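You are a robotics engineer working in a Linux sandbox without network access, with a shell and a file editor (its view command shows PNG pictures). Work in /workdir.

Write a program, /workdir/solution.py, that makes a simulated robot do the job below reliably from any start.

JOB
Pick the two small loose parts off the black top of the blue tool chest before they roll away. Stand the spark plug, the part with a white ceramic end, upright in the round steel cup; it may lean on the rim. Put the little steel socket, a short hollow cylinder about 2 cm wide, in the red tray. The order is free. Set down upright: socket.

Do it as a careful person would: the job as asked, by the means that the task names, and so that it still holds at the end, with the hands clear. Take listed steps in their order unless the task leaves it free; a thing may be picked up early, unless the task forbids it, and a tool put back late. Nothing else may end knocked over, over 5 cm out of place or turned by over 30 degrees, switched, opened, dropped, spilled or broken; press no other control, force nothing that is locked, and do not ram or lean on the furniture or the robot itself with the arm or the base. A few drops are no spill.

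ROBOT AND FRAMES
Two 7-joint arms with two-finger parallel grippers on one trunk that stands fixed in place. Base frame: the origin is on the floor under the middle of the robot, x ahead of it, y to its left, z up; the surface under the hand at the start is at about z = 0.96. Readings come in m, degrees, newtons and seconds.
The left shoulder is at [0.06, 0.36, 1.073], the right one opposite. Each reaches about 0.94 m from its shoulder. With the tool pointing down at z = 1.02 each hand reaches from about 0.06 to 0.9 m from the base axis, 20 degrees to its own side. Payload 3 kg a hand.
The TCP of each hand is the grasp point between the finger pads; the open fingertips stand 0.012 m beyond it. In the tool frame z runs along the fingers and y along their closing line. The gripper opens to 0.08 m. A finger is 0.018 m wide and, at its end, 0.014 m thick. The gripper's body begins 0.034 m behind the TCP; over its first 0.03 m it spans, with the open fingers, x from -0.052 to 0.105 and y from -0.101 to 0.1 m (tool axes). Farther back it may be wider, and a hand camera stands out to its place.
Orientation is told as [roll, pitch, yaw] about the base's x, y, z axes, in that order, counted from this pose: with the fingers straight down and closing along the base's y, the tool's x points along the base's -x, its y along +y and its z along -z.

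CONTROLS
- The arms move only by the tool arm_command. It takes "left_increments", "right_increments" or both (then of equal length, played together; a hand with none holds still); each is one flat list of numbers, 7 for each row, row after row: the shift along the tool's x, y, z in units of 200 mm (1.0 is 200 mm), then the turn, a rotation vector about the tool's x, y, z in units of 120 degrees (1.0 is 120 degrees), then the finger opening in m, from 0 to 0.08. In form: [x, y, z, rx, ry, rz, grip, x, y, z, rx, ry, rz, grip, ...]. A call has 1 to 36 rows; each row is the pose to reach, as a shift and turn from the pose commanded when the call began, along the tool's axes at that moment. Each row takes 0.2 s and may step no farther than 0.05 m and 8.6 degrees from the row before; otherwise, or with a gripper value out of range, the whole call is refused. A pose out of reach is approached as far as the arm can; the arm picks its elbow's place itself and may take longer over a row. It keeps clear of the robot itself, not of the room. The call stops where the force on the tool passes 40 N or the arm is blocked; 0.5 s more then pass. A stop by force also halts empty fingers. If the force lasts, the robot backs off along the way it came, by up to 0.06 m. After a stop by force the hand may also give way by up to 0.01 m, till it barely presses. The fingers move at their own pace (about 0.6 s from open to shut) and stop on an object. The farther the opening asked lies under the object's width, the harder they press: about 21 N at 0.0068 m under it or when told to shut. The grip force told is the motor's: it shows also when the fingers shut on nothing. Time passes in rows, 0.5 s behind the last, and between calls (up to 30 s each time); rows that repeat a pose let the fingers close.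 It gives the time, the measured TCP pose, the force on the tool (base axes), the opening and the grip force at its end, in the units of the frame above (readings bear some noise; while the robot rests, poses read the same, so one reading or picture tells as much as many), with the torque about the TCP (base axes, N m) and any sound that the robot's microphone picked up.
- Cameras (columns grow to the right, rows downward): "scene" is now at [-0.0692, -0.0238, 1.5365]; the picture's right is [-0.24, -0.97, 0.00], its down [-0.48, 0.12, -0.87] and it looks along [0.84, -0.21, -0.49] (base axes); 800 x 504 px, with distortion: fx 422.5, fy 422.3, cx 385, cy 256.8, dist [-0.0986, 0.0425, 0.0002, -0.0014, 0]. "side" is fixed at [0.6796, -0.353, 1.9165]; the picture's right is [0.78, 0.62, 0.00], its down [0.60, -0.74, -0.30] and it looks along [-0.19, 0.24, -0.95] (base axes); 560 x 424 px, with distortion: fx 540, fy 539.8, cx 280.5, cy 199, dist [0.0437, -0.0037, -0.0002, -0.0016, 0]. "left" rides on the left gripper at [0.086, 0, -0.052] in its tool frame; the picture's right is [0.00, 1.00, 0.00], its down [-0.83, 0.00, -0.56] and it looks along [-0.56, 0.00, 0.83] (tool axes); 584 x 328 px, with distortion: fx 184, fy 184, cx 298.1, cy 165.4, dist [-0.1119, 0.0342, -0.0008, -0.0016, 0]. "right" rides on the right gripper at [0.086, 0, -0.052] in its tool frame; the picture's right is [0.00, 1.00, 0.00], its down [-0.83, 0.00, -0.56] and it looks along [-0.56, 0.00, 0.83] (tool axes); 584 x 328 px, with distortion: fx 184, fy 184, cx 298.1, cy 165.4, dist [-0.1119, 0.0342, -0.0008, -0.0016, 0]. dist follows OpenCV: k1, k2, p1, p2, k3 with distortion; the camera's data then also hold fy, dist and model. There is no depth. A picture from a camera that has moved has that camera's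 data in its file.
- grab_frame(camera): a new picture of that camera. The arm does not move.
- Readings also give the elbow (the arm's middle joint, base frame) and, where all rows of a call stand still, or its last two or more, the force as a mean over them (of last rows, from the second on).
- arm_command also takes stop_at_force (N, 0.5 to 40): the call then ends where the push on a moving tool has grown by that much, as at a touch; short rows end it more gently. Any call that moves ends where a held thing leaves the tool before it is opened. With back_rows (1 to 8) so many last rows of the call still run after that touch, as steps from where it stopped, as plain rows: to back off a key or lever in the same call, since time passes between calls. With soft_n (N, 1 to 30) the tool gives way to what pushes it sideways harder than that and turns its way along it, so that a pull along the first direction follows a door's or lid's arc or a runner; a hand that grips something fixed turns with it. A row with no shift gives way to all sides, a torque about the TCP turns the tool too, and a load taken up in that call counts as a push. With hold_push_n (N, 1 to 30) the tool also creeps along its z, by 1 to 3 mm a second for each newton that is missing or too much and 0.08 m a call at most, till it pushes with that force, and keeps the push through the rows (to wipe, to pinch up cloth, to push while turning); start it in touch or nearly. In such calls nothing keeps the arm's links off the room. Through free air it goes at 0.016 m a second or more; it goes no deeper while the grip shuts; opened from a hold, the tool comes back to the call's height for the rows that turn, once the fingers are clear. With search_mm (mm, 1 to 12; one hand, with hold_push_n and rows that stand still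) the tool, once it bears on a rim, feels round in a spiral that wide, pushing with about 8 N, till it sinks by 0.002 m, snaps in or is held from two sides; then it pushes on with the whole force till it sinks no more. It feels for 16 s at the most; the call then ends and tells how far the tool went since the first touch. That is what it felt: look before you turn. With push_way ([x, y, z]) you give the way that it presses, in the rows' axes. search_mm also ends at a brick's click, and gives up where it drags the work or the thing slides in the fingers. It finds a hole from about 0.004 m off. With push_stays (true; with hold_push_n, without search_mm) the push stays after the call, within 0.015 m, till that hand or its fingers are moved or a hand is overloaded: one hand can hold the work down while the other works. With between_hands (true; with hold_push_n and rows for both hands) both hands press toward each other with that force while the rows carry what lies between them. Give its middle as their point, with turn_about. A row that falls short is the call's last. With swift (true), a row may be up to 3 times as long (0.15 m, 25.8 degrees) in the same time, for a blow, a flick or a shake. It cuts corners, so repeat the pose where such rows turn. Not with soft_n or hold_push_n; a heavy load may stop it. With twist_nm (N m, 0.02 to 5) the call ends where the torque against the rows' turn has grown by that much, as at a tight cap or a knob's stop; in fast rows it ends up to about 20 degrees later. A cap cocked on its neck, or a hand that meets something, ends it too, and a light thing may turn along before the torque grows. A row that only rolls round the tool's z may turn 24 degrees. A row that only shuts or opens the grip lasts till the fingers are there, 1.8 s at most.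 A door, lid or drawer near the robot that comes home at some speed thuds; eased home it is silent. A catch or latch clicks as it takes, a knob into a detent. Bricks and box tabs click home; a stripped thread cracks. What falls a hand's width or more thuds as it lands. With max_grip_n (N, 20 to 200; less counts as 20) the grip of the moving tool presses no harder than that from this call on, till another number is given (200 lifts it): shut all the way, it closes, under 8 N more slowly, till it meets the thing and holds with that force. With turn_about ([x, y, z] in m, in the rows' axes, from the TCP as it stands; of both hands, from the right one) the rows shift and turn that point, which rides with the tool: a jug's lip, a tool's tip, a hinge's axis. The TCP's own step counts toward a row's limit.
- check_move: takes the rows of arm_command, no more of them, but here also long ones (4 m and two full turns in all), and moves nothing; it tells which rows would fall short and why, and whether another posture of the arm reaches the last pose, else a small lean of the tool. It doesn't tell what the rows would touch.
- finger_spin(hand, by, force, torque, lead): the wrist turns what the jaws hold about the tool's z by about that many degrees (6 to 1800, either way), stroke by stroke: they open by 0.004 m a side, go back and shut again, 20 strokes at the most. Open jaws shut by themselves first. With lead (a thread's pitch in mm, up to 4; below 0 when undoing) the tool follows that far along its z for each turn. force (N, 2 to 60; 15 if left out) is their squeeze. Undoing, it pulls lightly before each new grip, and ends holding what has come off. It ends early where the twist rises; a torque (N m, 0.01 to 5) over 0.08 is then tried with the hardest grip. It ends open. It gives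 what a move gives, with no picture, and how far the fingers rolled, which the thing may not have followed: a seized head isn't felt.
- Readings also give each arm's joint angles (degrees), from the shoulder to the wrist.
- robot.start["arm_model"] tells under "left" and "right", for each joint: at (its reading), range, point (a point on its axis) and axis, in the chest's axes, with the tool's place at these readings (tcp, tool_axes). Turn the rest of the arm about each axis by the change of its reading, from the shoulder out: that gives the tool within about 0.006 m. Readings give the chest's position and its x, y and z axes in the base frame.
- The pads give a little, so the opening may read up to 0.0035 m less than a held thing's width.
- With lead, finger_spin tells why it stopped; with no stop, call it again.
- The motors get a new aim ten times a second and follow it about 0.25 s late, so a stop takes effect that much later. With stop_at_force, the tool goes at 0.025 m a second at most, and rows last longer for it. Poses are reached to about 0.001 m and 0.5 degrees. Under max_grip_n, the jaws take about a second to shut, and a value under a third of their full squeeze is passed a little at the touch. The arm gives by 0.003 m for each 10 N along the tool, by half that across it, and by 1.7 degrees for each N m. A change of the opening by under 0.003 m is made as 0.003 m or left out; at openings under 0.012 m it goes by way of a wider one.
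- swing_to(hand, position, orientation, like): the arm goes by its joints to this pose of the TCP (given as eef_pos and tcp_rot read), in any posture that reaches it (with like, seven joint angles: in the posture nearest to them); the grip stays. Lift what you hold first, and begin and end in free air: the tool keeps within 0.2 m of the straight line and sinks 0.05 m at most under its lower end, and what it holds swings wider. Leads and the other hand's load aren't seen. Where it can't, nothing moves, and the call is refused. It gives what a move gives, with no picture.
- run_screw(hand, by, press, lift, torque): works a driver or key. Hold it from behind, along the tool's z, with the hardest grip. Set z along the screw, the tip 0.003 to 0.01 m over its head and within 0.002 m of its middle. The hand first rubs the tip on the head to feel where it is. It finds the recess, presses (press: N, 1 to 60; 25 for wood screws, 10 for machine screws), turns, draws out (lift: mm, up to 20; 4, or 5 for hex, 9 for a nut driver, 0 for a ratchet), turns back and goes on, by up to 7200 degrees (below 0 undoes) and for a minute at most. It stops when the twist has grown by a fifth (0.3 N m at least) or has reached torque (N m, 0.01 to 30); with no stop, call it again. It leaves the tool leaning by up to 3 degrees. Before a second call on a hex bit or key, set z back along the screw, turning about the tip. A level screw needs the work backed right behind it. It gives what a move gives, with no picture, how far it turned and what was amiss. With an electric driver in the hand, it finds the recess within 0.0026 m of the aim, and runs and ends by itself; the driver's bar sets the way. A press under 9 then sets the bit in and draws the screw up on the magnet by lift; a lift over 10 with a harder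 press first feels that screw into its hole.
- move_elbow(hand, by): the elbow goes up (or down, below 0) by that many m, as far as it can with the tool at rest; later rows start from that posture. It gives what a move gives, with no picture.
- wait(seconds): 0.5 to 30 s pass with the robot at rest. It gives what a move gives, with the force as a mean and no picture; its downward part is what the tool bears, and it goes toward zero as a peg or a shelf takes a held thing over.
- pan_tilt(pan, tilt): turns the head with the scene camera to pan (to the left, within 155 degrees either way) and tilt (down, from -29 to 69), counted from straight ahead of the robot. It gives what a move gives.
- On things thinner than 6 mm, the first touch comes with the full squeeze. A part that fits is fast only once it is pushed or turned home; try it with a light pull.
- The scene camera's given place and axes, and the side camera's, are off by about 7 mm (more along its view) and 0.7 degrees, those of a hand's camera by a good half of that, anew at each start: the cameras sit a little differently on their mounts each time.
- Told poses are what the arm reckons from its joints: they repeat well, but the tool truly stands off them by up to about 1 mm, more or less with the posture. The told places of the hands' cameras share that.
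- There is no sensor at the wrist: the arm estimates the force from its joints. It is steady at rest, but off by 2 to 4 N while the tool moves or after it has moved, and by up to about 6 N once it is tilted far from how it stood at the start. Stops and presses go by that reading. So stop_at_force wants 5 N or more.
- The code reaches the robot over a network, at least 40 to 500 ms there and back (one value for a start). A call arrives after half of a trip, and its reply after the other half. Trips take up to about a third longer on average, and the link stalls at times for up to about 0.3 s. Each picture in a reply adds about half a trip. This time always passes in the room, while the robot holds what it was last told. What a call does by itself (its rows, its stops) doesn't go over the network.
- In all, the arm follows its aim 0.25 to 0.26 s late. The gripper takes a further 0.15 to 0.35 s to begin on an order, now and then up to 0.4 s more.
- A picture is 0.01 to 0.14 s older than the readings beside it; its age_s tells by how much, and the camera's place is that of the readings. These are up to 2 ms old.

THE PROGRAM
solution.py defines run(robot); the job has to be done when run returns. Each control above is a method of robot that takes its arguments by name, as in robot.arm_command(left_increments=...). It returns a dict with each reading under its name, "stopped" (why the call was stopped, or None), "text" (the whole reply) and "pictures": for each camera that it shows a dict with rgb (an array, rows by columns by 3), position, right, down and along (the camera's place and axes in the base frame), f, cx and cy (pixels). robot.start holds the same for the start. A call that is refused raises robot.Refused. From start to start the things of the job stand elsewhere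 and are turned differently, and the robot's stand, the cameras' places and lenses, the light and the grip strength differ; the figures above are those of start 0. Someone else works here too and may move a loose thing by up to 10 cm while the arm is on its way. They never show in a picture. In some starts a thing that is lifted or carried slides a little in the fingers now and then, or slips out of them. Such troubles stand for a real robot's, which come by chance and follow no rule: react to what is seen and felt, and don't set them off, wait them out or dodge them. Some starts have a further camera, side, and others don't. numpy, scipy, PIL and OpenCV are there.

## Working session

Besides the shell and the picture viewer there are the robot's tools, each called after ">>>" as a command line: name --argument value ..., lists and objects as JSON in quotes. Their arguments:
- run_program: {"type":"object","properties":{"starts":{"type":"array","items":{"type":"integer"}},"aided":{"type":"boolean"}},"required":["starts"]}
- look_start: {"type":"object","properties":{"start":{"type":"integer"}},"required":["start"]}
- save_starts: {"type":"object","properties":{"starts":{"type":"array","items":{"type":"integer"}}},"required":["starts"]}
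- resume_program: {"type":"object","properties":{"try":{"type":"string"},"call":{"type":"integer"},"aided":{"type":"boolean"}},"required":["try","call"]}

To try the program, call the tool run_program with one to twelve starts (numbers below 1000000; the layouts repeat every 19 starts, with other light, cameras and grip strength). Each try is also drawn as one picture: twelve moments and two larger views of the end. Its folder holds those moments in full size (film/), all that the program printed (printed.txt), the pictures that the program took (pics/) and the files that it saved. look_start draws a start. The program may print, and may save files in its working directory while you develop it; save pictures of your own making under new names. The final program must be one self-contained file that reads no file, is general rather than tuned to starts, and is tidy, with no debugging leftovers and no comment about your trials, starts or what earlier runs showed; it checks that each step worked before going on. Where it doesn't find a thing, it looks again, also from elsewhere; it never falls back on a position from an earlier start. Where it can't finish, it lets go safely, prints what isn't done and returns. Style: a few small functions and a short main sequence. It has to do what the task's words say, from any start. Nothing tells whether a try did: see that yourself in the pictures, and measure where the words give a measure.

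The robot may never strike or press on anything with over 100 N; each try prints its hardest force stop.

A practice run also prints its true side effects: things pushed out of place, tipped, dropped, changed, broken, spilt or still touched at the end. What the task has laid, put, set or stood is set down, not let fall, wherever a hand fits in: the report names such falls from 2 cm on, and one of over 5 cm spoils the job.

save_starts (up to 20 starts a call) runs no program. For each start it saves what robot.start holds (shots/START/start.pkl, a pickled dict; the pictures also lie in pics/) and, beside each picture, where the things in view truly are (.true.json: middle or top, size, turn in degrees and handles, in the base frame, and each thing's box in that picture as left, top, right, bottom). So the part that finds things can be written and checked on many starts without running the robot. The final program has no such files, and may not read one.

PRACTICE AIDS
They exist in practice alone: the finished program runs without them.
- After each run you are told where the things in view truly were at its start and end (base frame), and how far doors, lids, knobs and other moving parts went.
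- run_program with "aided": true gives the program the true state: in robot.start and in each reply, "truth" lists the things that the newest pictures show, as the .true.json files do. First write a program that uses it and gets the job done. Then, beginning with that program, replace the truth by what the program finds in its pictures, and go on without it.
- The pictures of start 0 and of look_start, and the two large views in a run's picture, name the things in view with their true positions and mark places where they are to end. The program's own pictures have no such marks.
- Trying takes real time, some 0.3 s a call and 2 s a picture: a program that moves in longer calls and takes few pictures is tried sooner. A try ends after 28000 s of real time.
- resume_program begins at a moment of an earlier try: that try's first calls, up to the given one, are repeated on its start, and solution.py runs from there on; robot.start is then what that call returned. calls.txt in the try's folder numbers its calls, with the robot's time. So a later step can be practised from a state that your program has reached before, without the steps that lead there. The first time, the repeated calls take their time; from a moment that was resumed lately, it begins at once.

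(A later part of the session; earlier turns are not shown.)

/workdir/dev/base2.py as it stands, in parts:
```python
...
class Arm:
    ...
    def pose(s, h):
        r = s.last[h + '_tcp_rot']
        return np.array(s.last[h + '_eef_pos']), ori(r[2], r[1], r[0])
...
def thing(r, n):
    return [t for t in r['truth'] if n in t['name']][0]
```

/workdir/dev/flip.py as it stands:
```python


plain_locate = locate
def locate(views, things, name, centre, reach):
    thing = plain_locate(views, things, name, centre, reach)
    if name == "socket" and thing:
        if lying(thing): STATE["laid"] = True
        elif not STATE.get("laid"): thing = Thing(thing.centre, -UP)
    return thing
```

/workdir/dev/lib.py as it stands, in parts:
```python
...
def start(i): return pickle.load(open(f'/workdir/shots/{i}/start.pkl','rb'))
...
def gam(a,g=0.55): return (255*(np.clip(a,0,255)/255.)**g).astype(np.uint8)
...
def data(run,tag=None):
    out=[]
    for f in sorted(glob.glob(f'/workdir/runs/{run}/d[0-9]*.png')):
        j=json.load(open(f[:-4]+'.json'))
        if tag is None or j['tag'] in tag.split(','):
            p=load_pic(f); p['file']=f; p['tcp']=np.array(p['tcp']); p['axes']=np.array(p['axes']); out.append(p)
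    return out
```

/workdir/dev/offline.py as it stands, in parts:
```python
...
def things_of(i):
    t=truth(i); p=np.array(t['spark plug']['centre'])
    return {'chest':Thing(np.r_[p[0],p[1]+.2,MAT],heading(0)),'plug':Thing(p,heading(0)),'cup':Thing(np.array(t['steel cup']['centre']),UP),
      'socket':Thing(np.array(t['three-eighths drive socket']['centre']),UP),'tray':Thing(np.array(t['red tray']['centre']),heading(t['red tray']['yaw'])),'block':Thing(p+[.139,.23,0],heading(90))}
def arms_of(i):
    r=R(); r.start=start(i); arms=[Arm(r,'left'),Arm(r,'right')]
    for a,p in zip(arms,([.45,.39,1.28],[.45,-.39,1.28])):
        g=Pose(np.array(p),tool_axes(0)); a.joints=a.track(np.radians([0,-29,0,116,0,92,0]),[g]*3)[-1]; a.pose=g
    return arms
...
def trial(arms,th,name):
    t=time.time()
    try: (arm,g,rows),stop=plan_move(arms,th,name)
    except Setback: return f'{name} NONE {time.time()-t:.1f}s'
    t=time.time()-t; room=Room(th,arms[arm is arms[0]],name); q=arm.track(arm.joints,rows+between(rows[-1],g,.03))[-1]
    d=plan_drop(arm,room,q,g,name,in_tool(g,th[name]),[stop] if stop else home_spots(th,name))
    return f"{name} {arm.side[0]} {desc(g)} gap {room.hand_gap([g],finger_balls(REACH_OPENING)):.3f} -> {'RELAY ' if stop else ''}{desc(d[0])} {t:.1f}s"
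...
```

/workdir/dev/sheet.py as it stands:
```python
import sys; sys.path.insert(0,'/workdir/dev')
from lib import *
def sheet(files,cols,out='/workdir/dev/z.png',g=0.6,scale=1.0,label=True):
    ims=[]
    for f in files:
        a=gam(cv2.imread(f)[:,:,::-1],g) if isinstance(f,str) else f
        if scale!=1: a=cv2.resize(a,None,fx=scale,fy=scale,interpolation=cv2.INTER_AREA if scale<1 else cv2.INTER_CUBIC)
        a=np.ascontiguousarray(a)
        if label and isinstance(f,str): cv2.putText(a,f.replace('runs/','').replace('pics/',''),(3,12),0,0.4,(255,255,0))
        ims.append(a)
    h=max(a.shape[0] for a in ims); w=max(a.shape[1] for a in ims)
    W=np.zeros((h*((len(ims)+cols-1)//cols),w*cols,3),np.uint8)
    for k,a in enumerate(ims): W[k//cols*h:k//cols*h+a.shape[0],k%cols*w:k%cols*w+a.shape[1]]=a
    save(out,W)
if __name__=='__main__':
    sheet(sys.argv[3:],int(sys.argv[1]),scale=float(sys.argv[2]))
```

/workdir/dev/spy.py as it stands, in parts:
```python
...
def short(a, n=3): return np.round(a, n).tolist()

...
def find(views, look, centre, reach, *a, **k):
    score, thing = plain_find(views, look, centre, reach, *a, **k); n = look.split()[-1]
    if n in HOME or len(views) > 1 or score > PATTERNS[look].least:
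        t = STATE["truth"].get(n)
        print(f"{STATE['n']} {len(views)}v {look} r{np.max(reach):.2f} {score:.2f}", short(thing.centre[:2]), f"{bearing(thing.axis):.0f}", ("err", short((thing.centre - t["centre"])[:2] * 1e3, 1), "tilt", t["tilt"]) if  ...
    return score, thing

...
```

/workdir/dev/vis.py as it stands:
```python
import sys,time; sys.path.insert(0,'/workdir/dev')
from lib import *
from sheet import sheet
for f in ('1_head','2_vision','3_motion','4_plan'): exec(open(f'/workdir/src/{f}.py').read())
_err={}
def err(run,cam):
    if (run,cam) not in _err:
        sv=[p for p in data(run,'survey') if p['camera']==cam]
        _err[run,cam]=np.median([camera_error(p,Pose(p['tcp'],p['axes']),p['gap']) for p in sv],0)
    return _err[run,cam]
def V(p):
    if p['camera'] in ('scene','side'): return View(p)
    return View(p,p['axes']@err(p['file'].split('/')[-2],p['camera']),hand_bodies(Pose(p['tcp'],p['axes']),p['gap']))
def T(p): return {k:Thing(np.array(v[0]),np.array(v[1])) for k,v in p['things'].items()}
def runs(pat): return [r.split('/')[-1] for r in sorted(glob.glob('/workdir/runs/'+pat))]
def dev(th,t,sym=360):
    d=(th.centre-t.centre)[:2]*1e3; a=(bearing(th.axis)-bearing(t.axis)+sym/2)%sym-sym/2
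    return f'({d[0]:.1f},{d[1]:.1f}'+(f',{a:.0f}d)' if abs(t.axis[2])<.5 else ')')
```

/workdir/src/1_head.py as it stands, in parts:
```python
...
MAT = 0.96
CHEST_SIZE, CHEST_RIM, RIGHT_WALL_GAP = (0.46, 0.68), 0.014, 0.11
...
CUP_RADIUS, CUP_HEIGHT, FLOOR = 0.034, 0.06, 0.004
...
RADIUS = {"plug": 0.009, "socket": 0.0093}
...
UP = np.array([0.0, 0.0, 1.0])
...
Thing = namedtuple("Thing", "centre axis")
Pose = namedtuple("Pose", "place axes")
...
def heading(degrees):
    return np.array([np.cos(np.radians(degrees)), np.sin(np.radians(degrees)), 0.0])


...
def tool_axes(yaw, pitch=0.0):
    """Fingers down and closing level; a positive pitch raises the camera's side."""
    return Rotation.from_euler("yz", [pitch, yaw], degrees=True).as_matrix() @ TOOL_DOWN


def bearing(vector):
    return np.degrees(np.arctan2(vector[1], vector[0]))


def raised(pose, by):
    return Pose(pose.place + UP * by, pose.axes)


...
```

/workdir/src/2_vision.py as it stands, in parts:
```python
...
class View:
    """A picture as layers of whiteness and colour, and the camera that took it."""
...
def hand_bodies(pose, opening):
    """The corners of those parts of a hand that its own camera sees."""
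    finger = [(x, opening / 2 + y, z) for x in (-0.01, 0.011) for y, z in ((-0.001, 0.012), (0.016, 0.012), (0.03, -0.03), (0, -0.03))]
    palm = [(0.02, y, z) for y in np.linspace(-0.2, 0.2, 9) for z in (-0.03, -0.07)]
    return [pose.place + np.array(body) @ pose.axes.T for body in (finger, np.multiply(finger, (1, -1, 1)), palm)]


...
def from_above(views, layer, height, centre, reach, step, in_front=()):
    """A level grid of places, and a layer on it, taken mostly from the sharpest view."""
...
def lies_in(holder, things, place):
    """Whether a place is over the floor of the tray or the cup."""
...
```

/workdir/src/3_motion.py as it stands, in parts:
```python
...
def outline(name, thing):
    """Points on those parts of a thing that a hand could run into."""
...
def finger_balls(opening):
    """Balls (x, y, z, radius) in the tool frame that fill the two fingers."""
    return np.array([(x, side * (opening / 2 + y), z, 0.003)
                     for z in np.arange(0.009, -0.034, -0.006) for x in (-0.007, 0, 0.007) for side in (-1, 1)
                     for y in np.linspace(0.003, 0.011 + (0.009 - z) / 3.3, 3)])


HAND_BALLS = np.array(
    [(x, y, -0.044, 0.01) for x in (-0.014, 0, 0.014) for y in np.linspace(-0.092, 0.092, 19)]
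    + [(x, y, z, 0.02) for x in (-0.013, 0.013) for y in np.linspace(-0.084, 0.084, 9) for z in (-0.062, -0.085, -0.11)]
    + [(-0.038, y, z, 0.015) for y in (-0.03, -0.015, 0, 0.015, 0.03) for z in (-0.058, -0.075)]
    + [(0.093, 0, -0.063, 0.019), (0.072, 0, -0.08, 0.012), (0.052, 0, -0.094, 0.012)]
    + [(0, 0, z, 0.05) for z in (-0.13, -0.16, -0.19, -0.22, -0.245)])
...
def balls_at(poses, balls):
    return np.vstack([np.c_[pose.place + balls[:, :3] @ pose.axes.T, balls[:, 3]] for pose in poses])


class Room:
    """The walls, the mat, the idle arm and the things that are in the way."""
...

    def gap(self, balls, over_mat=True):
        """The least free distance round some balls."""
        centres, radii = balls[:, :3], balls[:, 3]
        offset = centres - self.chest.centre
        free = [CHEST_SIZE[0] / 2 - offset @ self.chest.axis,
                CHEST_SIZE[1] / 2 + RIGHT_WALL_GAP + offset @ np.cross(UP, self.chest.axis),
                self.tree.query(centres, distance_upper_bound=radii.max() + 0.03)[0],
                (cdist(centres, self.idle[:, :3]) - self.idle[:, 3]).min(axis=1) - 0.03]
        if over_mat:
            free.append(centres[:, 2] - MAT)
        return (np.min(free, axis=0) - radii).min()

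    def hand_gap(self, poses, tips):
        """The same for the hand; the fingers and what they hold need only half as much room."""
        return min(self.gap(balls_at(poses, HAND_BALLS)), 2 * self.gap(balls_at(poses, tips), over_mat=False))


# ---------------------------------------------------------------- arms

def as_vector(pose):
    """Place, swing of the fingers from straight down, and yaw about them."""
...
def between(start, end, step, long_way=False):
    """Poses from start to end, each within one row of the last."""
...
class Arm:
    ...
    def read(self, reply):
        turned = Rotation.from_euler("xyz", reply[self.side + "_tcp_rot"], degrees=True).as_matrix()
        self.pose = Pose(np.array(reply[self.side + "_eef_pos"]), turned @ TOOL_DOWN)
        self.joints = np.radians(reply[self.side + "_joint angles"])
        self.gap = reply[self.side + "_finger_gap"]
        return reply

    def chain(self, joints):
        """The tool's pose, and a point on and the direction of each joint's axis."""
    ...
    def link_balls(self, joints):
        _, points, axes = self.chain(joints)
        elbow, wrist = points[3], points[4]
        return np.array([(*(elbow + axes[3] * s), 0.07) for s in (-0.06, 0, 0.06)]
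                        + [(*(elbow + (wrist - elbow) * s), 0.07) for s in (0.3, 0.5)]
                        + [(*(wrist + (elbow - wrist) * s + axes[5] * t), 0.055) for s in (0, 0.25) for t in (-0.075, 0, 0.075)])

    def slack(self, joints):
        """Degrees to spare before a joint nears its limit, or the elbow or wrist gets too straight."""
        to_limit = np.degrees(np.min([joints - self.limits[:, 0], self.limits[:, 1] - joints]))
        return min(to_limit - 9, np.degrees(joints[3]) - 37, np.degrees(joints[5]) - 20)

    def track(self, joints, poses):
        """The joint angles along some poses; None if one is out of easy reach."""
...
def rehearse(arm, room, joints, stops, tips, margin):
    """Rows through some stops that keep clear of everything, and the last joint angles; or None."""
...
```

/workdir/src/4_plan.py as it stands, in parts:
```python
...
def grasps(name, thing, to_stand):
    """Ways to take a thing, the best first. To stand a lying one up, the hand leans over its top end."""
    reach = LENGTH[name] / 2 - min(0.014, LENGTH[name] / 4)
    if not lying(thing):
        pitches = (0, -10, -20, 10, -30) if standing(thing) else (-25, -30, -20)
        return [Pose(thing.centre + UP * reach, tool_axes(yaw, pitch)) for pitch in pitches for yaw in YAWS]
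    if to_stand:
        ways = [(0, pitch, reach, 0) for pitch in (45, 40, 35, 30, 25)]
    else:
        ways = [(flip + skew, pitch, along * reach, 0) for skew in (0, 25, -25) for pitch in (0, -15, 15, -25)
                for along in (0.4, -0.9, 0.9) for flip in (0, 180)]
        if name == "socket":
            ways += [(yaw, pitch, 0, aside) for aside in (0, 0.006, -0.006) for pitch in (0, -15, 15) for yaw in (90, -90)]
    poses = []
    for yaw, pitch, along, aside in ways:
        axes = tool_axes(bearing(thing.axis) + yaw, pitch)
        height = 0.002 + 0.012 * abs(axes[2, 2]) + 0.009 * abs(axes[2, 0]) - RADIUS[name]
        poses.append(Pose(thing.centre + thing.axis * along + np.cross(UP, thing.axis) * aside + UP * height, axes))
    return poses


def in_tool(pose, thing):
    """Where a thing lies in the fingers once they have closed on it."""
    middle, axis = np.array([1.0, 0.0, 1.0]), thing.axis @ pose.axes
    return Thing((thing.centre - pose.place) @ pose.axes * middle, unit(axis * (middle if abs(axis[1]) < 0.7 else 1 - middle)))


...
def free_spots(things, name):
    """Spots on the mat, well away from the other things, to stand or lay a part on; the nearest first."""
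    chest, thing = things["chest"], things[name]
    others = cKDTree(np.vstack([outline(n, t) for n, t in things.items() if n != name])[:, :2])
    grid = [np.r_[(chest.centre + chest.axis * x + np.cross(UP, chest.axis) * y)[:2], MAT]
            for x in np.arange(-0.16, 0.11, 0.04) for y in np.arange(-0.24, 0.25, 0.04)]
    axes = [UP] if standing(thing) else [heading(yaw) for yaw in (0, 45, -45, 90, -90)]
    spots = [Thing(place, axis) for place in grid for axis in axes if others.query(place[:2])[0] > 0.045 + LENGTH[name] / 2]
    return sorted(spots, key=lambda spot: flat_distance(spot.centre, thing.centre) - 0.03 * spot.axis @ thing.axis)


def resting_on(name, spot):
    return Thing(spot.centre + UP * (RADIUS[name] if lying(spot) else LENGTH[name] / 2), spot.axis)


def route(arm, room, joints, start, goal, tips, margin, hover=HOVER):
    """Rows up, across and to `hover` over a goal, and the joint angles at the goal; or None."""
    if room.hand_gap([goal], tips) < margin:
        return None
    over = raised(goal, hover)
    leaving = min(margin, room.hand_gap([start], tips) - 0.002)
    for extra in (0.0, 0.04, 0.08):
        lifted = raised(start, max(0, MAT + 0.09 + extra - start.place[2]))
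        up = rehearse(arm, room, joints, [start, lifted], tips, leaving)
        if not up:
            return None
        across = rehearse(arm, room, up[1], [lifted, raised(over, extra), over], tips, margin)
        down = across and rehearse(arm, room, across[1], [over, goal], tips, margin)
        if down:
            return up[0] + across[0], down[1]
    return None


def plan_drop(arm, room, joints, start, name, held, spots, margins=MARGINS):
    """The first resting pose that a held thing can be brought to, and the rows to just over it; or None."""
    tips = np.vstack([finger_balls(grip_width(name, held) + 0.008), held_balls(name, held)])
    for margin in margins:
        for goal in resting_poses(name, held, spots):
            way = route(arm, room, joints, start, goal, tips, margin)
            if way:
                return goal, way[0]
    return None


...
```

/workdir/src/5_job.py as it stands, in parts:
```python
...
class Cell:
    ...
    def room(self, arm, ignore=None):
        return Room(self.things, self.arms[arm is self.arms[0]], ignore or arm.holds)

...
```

```bash
cd /workdir
for s in 28 29 30; do echo == $s; grep -v "^  File\|^    " runs/011_start$s/log.txt | cut -c1-200 | head -n 16; done; grep -B1 -A6 "in rehearse\|in plan_drop" runs/011_start28/log.txt | head -n 24 | cut -c1-160; python3 - <<'E'
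import sys; sys.path.insert(0,'dev')
from lib import *
from sheet import sheet
d=[p for p in data('011_start29','set_down')]
print([(p['n'],p['tag']) for p in d])
sheet([p['file'] for p in d[:2]],2)
E
```

```text
== 28
16 32.0 survey socket [0.746, -0.019, 0.974] [-0.0, -0.0, -1.0] true [0.747, -0.019, 0.974] tilt 0; plug [0.669, -0.3, 0.969] [1.0, 0.0, 0.0] true [0.669, -0.3, 0.969] tilt 90; cpu 3.9
16 32.0 plan_move socket right at [0.746, -0.019, 0.981] yaw 0 tilt 25 stopover ([0.703, -0.022, 0.96], [0.0, 1.0, 0.0]) cpu 2.1
22 46.9 pick_up  cpu 2.4
26 62.1 set_down  cpu 0.0
28 67.0 inspect socket [0.707, -0.027, 0.969] [-0.1, 1.0, 0.0] true [0.707, -0.026, 0.968] tilt 90; cpu 0.2
28 67.0 plan_move RAISED Setback('there is no safe way to take the socket')
28 67.0 pick_up RAISED Setback('there is no safe way to take the socket')
30 71.3 survey RAISED AxisError(1, 1, 'axis2')
Traceback (most recent call last):
numpy.exceptions.AxisError: axis2: axis 1 is out of bounds for array of dimension 1

== 29
17 36.1 survey socket [0.707, -0.0, 0.974] [-0.0, -0.0, -1.0] true [0.709, -0.002, 0.974] tilt 0; plug [0.668, -0.3, 0.969] [1.0, 0.0, 0.0] true [0.669, -0.3, 0.969] tilt 90; cpu 3.8
17 36.1 plan_move socket right at [0.707, -0.0, 0.981] yaw 0 tilt 25 stopover ([0.701, -0.02, 0.96], [0.0, 1.0, 0.0]) cpu 2.3
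21 47.4 plan_move socket right at [0.738, -0.098, 0.974] yaw -45 tilt 0 stopover ([0.701, -0.06, 0.96], [0.0, 1.0, 0.0]) cpu 1.2
23 52.9 plan_move socket right at [0.703, -0.075, 0.981] yaw 0 tilt 0 stopover None cpu 0.0
29 63.5 pick_up  cpu 4.3
  31 held socket off mm [-1.0, 0.0, 1.0] axis [0.01, -0.02, -1.0] want [0.0, 0.0, -1.0] gap 0.0194
  33 held socket off mm [-0.0, -0.0, 1.0] axis [0.01, -0.02, -1.0] want [0.0, 0.0, -1.0] gap 0.0194
36 79.2 set_down  cpu 0.2
39 88.1 inspect socket [0.648, 0.145, 0.978] [0.0, 0.0, 1.0] true [0.649, 0.146, 0.978] tilt 0; cpu 0.2
39 88.1 plan_move plug right at [0.695, -0.3, 0.977] yaw 0 tilt 30 stopover None cpu 0.2
45 99.8 pick_up  cpu 0.4
  47 held plug off mm [-1.0, -0.0, -1.0] axis [-0.86, 0.03, -0.51] want [-0.87, -0.0, -0.5] gap 0.0094
47 105.2 set_down RAISED Setback('the cup is not where it was')
  58 held plug off mm [-1.0, 0.0, -1.0] axis [-0.85, 0.15, -0.5] want [-0.87, -0.0, -0.5] gap 0.0094
  60 held plug off mm [-1.0, 0.0, -1.0] axis [-0.85, 0.14, -0.5] want [-0.87, -0.0, -0.5] gap 0.0094
  62 held plug off mm [-0.0, -0.0, -0.0] axis [-0.85, 0.15, -0.5] want [-0.87, -0.0, -0.5] gap 0.0094
== 30
17 33.2 survey socket [0.801, -0.192, 0.974] [-0.0, -0.0, -1.0] true [0.803, -0.192, 0.974] tilt 0; plug [0.669, -0.3, 0.969] [1.0, 0.0, 0.0] true [0.669, -0.3, 0.969] tilt 90; cpu 3.9
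17 33.2 plan_move socket right at [0.801, -0.192, 0.981] yaw 0 tilt 25 stopover ([0.704, -0.021, 0.96], [0.0, 1.0, 0.0]) cpu 18.3
21 59.3 pick_up RAISED Setback('the socket is not where it was')
37 90.8 survey socket [0.71, -0.171, 0.974] [-0.0, -0.0, -1.0] true [0.71, -0.169, 0.974] tilt 0; plug [0.668, -0.3, 0.969] [1.0, 0.0, 0.0] true [0.669, -0.3, 0.969] tilt 90; cpu 3.2
37 90.8 plan_move RAISED Setback('there is no safe way to take the socket')
37 90.8 pick_up RAISED Setback('there is no safe way to take the socket')
54 148.8 survey socket [0.71, -0.17, 0.974] [-0.0, -0.0, -1.0] true [0.71, -0.169, 0.974] tilt 0; plug [0.668, -0.3, 0.969] [1.0, 0.0, 0.0] true [0.669, -0.3, 0.969] tilt 90; cpu 3.9
54 148.8 plan_move RAISED Setback('there is no safe way to take the socket')
54 148.8 pick_up RAISED Setback('there is no safe way to take the socket')
70 207.0 survey socket [0.71, -0.171, 0.974] [-0.0, -0.0, -1.0] true [0.71, -0.169, 0.974] tilt 0; plug [0.668, -0.3, 0.969] [1.0, 0.0, 0.0] true [0.669, -0.3, 0.969] tilt 90; cpu 4.0
70 207.0 plan_move RAISED Setback('there is no safe way to take the socket')
70 207.0 pick_up RAISED Setback('there is no safe way to take the socket')
86 264.3 survey socket [0.71, -0.17, 0.974] [-0.0, -0.0, -1.0] true [0.71, -0.169, 0.974] tilt 0; plug [0.668, -0.3, 0.969] [1.0, 0.0, 0.0] true [0.669, -0.3, 0.969] tilt 90; cpu 3.3
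86 264.3 plan_move RAISED Setback('there is no safe way to take the socket')
86 264.3 pick_up RAISED Setback('there is no safe way to take the socket')
104 324.9 survey socket [0.71, -0.17, 0.974] [-0.0, -0.0, -1.0] true [0.71, -0.169, 0.974] tilt 0; plug [0.668, -0.3, 0.969] [1.0, 0.0, 0.0] true [0.669, -0.3, 0.969] tilt 90; cpu 3.9
[(31, 'set_down'), (33, 'set_down'), (47, 'set_down'), (68, 'set_down'), (90, 'set_down'), (111, 'set_down'), (133, 'set_down'), (154, 'set_down'), (176, 'set_down'), (197, 'set_down')]
```

View /workdir/dev/z.png

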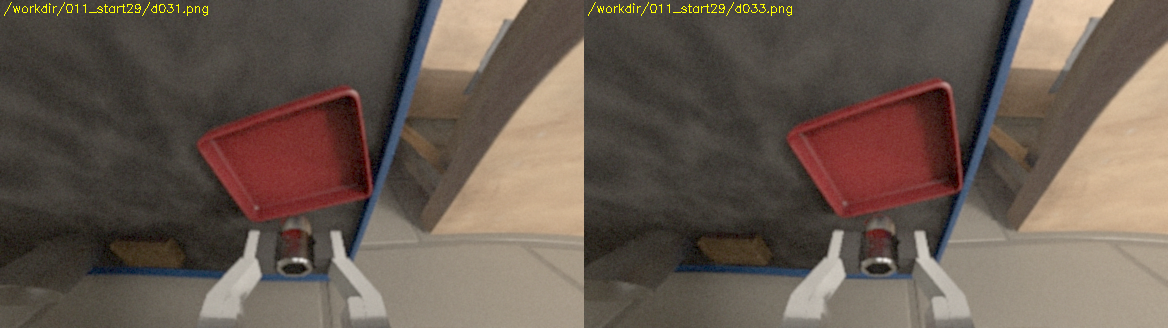

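```bash
cd /workdir && grep -E "^(19|21|23) " runs/011_start29/find.txt | cut -c1-120; grep -E "^(19|21) " runs/011_start30/find.txt| cut -c1-120; tail -n 12 runs/011_start28/log.txt | cut -c1-150; python3 - <<'E'
import sys; sys.path.insert(0,'dev')
from lib import *
from sheet import sheet
sheet(['runs/011_start29/d047.png','runs/011_start29/d021.png','runs/011_start30/d021.png','runs/011_start28/d028.png'],2)
E
```

```text
19 1v block r0.01 0.92 [0.808, -0.075] 89 ('err', [0.3, -5.4], 'tilt', 0)
19 1v lying socket r0.01 0.47 [0.712, 0.009] 137 ('err', [3.3, 11.4], 'tilt', 0)
19 1v standing socket r0.01 0.96 [0.709, -0.002] 0 ('err', [-0.1, 0.0], 'tilt', 0)
21 1v lying socket r0.01 0.26 [0.696, -0.004] 66 ('err', [-8.3, 70.3], 'tilt', 0)
21 1v standing socket r0.01 0.36 [0.7, -0.007] 0 ('err', [-4.3, 66.7], 'tilt', 0)
21 1v lying socket r0.12 0.91 [0.742, -0.103] 45 ('err', [38.1, -28.7], 'tilt', 0)
21 1v standing socket r0.12 0.53 [0.704, -0.074] 0 ('err', [0.4, 0.5], 'tilt', 0)
23 1v block r0.01 0.84 [0.809, -0.072] 86 ('err', [0.9, -2.1], 'tilt', 0)
23 1v lying socket r0.01 0.28 [0.741, -0.106] 110 ('err', [36.9, -32.4], 'tilt', 0)
23 1v standing socket r0.01 0.26 [0.749, -0.096] 0 ('err', [45.0, -22.4], 'tilt', 0)
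23 1v lying socket r0.12 0.50 [0.787, -0.102] 122 ('err', [82.5, -27.5], 'tilt', 0)
23 1v standing socket r0.12 0.81 [0.703, -0.075] 0 ('err', [-1.2, -0.7], 'tilt', 0)
19 1v block r0.01 0.95 [0.811, -0.066] 90 ('err', [2.8, 3.9], 'tilt', 0)
19 1v lying socket r0.01 0.50 [0.8, -0.192] 3 ('err', [-3.3, -0.1], 'tilt', 0)
19 1v standing socket r0.01 0.95 [0.803, -0.192] 0 ('err', [-0.1, 0.2], 'tilt', 0)
21 1v block r0.01 0.67 [0.812, -0.084] 19 ('err', [3.7, -14.4], 'tilt', 0)
21 1v lying socket r0.01 0.28 [0.805, -0.186] 6 ('err', [94.6, -17.2], 'tilt', 0)
21 1v standing socket r0.01 0.23 [0.807, -0.189] 0 ('err', [96.6, -20.5], 'tilt', 0)
21 1v lying socket r0.12 0.50 [0.802, -0.092] 174 ('err', [92.2, 76.6], 'tilt', 0)
21 1v standing socket r0.12 0.57 [0.711, -0.169] 0 ('err', [1.1, 0.5], 'tilt', 0)
                    ~~~~~~~~~~^^^^^^^^^^^^^^^^^^^^^^^^^^^^^^^^^^^^^^^^^^^^^^^^^^^^^^^^^^^^^^^^^^^^^^^^^^^^^^^^^^^^
  File "solution.py", line 177, in from_above
    values, weights = np.swapaxes([view.sample(layer, places, in_front) for view in views], 0, 1)
                      ~~~~~~~~~~~^^^^^^^^^^^^^^^^^^^^^^^^^^^^^^^^^^^^^^^^^^^^^^^^^^^^^^^^^^^^^^^^
    return _wrapfunc(a, 'swapaxes', axis1, axis2)
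    return _wrapit(obj, method, *args, **kwds)
    result = getattr(arr, method)(*args, **kwds)
numpy.exceptions.AxisError: axis2: axis 1 is out of bounds for array of dimension 1
```

View /workdir/dev/z.png

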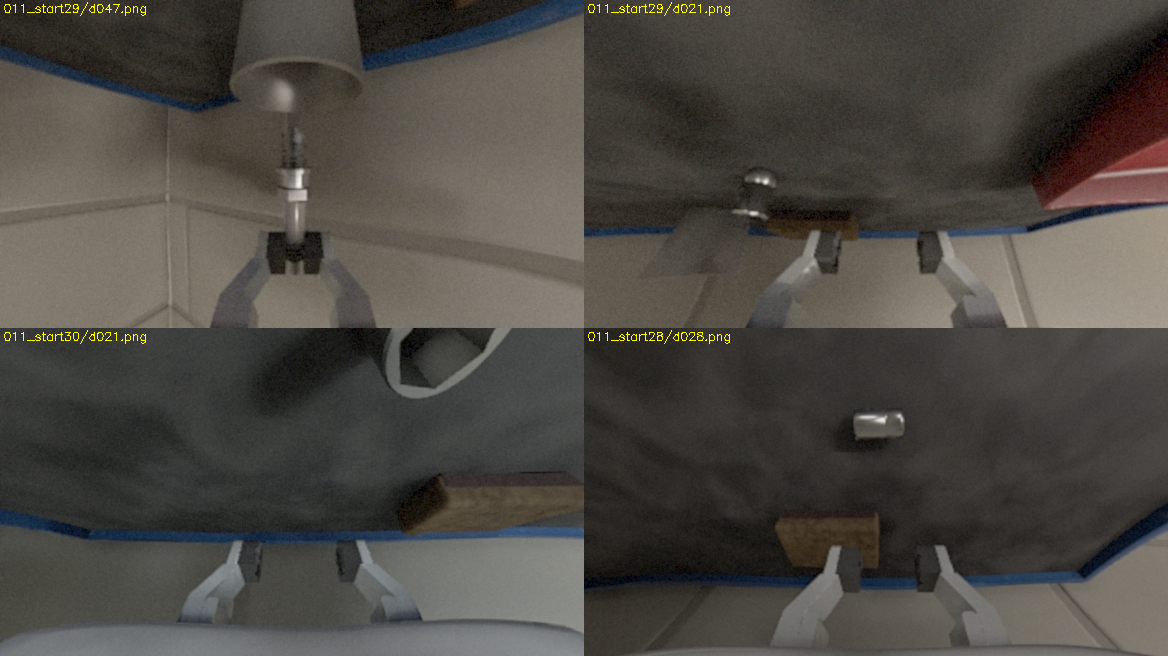

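```bash
cd /workdir && tail -n 6 runs/011_start28/spy.txt | cut -c1-200; cat > dev/t5.py <<'E'
from offline import *
arms=arms_of(9); L,Rr=arms
import re
line=[l for l in open('/workdir/runs/011_start28/spy.txt') if 'arm_command right' in l][-1]
q=eval(re.findall(r'\[[^\]]*\]',line)[3]); Rr.joints=np.radians(q); Rr.pose=Rr.chain(Rr.joints)[0]
th=things_of(9); room=Room(th,L,'socket'); tips=finger_balls(.03)
print(Rr.pose.place,Rr.slack(Rr.joints),room.gap(Rr.link_balls(Rr.joints)),room.hand_gap([Rr.pose],tips))
for yaw in (0,60,-60):
  for x,y in ((0.45, 0.39), (0.52, 0.36), (0.58, 0.3)):
    g=Pose(np.array([x,-y,1.28]),tool_axes(yaw)); leg=between(Rr.pose,g,.03); w=Rr.track(Rr.joints,leg)
    print(yaw,x,w and (np.degrees(w[-1]).round(),round(room.gap(np.vstack([Rr.link_balls(q) for q in w])),3),round(room.hand_gap(leg,tips),3)))
E
cd dev && python3 t5.py
```

```text
25 60.3 arm_command right 2 [0.7027, -0.0282, 0.9751] [0.3, 45.0, -90.2] [-1.1, 0.1, -0.7] [-3.8, 34.4, 29.2, 96.8, 39.9, 43.0, 81.5] 0.0289  
26 62.1 arm_command right 6 [0.7031, -0.0283, 1.0513] [0.3, 44.9, -89.7] [-1.6, 0.8, -2.1] [-3.9, 28.6, 28.7, 94.1, 38.4, 49.8, 87.0] 0.0289  
27 67.0 arm_command right 21 [0.7627, -0.0217, 1.0319] [0.1, 0.4, 0.2] [0.1, -1.7, -0.9] [17.7, 54.4, 18.6, 42.2, -14.8, 85.3, 29.9] 0.0289  
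28 grab_frame right
29 70.1 arm_command left 3 [0.4496, 0.3898, 1.2801] [-0.1, -0.2, 0.0] [-0.5, -0.1, -0.7] [-3.6, -28.5, -0.6, 116.4, -0.2, 92.0, -4.1] 0.0799  
30 71.3 arm_command left 3 [0.4496, 0.3899, 1.2803] [0.0, 0.3, 0.0] [-0.6, -0.5, 0.4] [-3.6, -28.2, -0.6, 116.0, -0.3, 92.5, -4.1] 0.0799  
[ 0.76261669 -0.02154567  1.03210564] 5.200000000000003 0.11852584342530834 0.08280308902345417
0 0.45 (array([-12., -29.,   6., 116.,   3.,  92.,  -7.]), np.float64(0.042), np.float64(0.056))
0 0.52 (array([-13., -17.,  10., 106.,   3.,  91.,  -3.]), np.float64(0.064), np.float64(0.086))
0 0.58 (array([-10.,  -5.,  16.,  94.,   1.,  91.,   5.]), np.float64(0.074), np.float64(0.096))
60 0.45 (array([-13., -29.,   6., 116.,   3.,  92., -68.]), np.float64(0.042), np.float64(0.06))
60 0.52 (array([-16., -17.,  13., 106.,   4.,  91., -63.]), np.float64(0.065), np.float64(0.09))
60 0.58 (array([-16.,  -6.,  21.,  94.,   2.,  91., -55.]), np.float64(0.076), np.float64(0.094))
-60 0.45 (array([-12., -29.,   5., 116.,   2.,  92.,  53.]), np.float64(0.041), np.float64(0.087))
-60 0.52 (array([ -9., -17.,   8., 106.,   2.,  91.,  58.]), np.float64(0.063), np.float64(0.096))
-60 0.58 (array([-5., -5., 10., 94.,  1., 91., 66.]), np.float64(0.071), np.float64(0.094))
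```

```bash
cd /workdir && python3 - <<'E'
p='/workdir/src/3_motion.py'; s=open(p).read()
old=s[s.index('    def gap(self, balls, over_mat=True):'):s.index('\n\n# ---------------------------------------------------------------- arms')]
new='''    def gap(self, balls):
        """The least free distance round some balls."""
        centres, radii = balls[:, :3], balls[:, 3]
        offset = centres - self.chest.centre
        free = [CHEST_SIZE[0] / 2 - offset @ self.chest.axis,
                CHEST_SIZE[1] / 2 + RIGHT_WALL_GAP + offset @ np.cross(UP, self.chest.axis),
                self.tree.query(centres, distance_upper_bound=radii.max() + 0.03)[0],
                (cdist(centres, self.idle[:, :3]) - self.idle[:, 3]).min(axis=1) - 0.03]
        return (np.min(free, axis=0) - radii).min()

    def hand_gap(self, poses, tips):
        """The same for the hand. The fingers and the mat are known best, so less room counts for more there."""
        hand = balls_at(poses, HAND_BALLS)
        return min(self.gap(hand), 2 * self.gap(balls_at(poses, tips)), 2 * (hand[:, 2] - hand[:, 3] - MAT).min())
'''
s=s.replace(old,new)
open(p,'w').write(s)
p='/workdir/src/4_plan.py'; s=open(p).read()
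old=s[s.index('    for extra in (0.0, 0.04, 0.08):'):s.index('def plan_drop')]
new='''    for height, extra in ((0.09, 0), (0.13, 0.04), (0.17, 0.08), (0, 0)):
        lifted = raised(start, max(0, MAT + height - start.place[2]))
        up = rehearse(arm, room, joints, [start, lifted], tips, leaving)
        across = up and rehearse(arm, room, up[1], [lifted, raised(over, extra), over], tips, margin)
        down = across and rehearse(arm, room, across[1], [over, goal], tips, margin)
        if down:
            return up[0] + across[0], down[1]
    return None


'''
s=s.replace(old,new).replace("(0, 45, -45, 90, -90)]","(0, 45, -45, 90, -90, 135, -135, 180)]")
open(p,'w').write(s)
E
cat > dev/t6.py <<'E'
from offline import *
import multiprocessing as mp
def case(k):
    rng=np.random.default_rng(k); i=k%19; th=things_of(i); arms=arms_of(i); mode=sys.argv[1]; name='plug' if mode=='plug' else 'socket'
    c=th['chest'].centre
    if name=='plug': th['socket']=Thing(th['tray'].centre*[1,1,0]+[0,0,.978],UP)
    tree=cKDTree(np.vstack([outline(n,t) for n,t in th.items() if n!=name])[:,:2])
    while True:
        xy=c[:2]+rng.uniform(-1,1,2)*[.21,.32]; ax={'inv':-UP,'up':UP}.get(mode,heading(rng.uniform(0,360)))
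        fl=MAT
        if mode=='tray': xy=th['tray'].centre[:2]+rng.uniform(-1,1,2)*.05
        if mode=='inv' and k%2: xy=th['tray'].centre[:2]
        fl=MAT+FLOOR*lies_in('tray',th,np.r_[xy,0])
        if mode=='tray' and fl==MAT: continue
        t=resting_on(name,Thing(np.r_[xy,fl],ax))
        if tree.query(outline(name,t)[:,:2])[0].min()>(.012 if mode=='up' else .003) and not lies_in('cup',th,t.centre): break
    th[name]=t
    d=tree.query(outline(name,t)[:,:2])[0].min()
    return f"{k} L{i} {(xy-c[:2]).round(2)} b{bearing(ax):.0f} near {d*1e3:.0f} "+trial(arms,th,name)
if __name__=='__main__':
    with mp.Pool(2) as P:
        res=list(P.imap(case,range(int(sys.argv[2]))))
    ts=np.array([float(r.split()[-1][:-1]) for r in res])
    print('direct',sum('RELAY' not in r and 'NONE' not in r for r in res),'relay',sum('RELAY' in r for r in res),'none',sum('NONE' in r for r in res),'time',np.percentile(ts,[50,90,100]))
    for r,t in zip(res,ts):
        if 'NONE' in r or t>15 or len(sys.argv)>3: print(r)
E
cd dev && export OMP_NUM_THREADS=1 && timeout 560 python3 t6.py lying 38
```

```text
direct 13 relay 21 none 4 time [ 0.85  8.44 24.  ]
4 L4 [0.19 0.01] b-9 near 4 socket NONE 18.0s
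10 L10 [ 0.19 -0.19] b-62 near 17 socket NONE 13.2s
12 L12 [-0.1   0.29] b68 near 4 socket l y68 t0 gap 0.027 -> RELAY y90 t5 24.0s
14 L14 [0.15 0.09] b-163 near 5 socket NONE 8.2s
32 L13 [0.2  0.11] b-61 near 12 socket NONE 4.5s
```

```bash
cd /workdir && python3 - <<'E'
p='/workdir/src/4_plan.py'; s=open(p).read()
old=s[s.index('    if to_stand:\n'):s.index('def in_tool')]
new='''    if to_stand:
        ways = [(0, 0, pitch, reach) for pitch in (45, 40, 35, 30, 25)]
    else:
        sides, shifts = ((0, 180, 90, -90), (0, 0.006, -0.006)) if name == "socket" else ((0, 180), (0.012, -0.025, 0.025))
        ways = [(side, skew, pitch, shift) for skew in (0, 22, -22) for pitch in (0, -15, 15, -30) for shift in shifts for side in sides]
    poses = []
    for side, skew, pitch, shift in ways:
        axes = tool_axes(bearing(thing.axis) + side + skew, pitch)
        height = 0.002 + 0.012 * abs(axes[2, 2]) + 0.009 * abs(axes[2, 0]) - RADIUS[name]
        poses.append(Pose(thing.centre + heading(bearing(thing.axis) + side % 180) * shift + UP * height, axes))
    return poses


'''
open(p,'w').write(s.replace(old,new))
E
cd dev && export OMP_NUM_THREADS=1 && timeout 280 python3 t6.py lying 38; timeout 280 python3 t6.py up 57
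```

```text
direct 13 relay 22 none 3 time [ 0.75  6.58 17.6 ]
4 L4 [0.19 0.01] b-9 near 4 socket NONE 10.4s
10 L10 [ 0.19 -0.19] b-62 near 17 socket NONE 9.7s
12 L12 [-0.1   0.29] b68 near 4 socket l y68 t0 gap 0.027 -> RELAY y90 t5 17.6s
14 L14 [0.15 0.09] b-163 near 5 socket NONE 7.0s
direct 56 relay 0 none 1 time [ 0.1   1.64 18.6 ]
10 L10 [ 0.19 -0.19] b0 near 22 socket NONE 2.0s
56 L18 [ 0.09 -0.31] b0 near 15 socket r y-90 t0 gap 0.028 -> y15 t15 18.6s
```

```bash
cd /workdir/dev && export OMP_NUM_THREADS=1 && timeout 190 python3 t6.py inv 19; timeout 190 python3 t6.py tray 19;  timeout 190 python3 t6.py plug 19
```

```text
direct 0 relay 16 none 3 time [ 8.6  19.48 23.6 ]
0 L0 [ 0.06 -0.15] b-180 near 38 socket r y-15 t25 gap 0.014 -> RELAY y-135 t45 23.6s
3 L3 [-0.05  0.01] b-180 near 43 socket NONE 23.0s
6 L6 [ 0.02 -0.1 ] b-180 near 10 socket r y30 t25 gap 0.016 -> RELAY y-135 t45 18.6s
10 L10 [ 0.19 -0.19] b-180 near 22 socket NONE 8.6s
14 L14 [0.15 0.09] b-180 near 9 socket NONE 5.5s
direct 5 relay 10 none 4 time [ 0.8   6.28 10.8 ]
3 L3 [-0.05 -0.03] b-72 near 10 socket NONE 10.8s
11 L11 [-0.15  0.2 ] b-121 near 10 socket NONE 5.6s
15 L15 [0.02 0.25] b124 near 9 socket NONE 9.0s
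18 L18 [0.05 0.21] b-152 near 19 socket NONE 5.4s
direct 7 relay 10 none 2 time [ 0.3  4.9 18.2]
6 L6 [ 0.02 -0.1 ] b133 near 8 plug NONE 18.2s
10 L10 [ 0.19 -0.19] b-62 near 4 plug NONE 5.3s
```

```bash
cd /workdir
cat > dev/t7.py <<'E'
from vis import *
def V2(p):
    pose=Pose(p['tcp'],p['axes']); fr=hand_bodies(pose,p['gap'])
    if p.get('holds'): h=np.array(p['held']); fr.append(outline(p['holds'],Thing(pose.place+pose.axes@h[0],pose.axes@h[1])))
    return View(p,p['axes']@np.array(p['err']),fr)
if __name__=='__main__':
  out=[]
  for run in runs('01*'):
    for p in [p for p in data(run,'set_down') if p['holds']=='plug'][:2]:
        v=V2(p); c=T(p)['cup'].centre; s,t=find([v],'cup',c,.008)
        neg=[find([v],'cup',c+heading(a)*r,.008)[0] for r in (.025,.05) for a in range(0,360,45)]
        print(run,p['n'],f'{s:.2f}',dev(t,T(p)['cup']),'neg',np.round(sorted(neg)[-4:],2))
        im=from_above([v],'white',1.02,c,.06,.0004)[1]; out.append(gam(np.dstack([np.exp(np.nan_to_num(im))]*3),.7))
  sheet(out,4)
E
cd dev && python3 t7.py
```

```text
010_start4 161 0.62 (-0.7,3.0) neg [0.22 0.24 0.25 0.26]
011_start29 47 0.35 (-0.6,1.1) neg [0.16 0.18 0.19 0.21]
011_start29 68 0.38 (-0.0,1.6) neg [0.18 0.18 0.18 0.22]
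```

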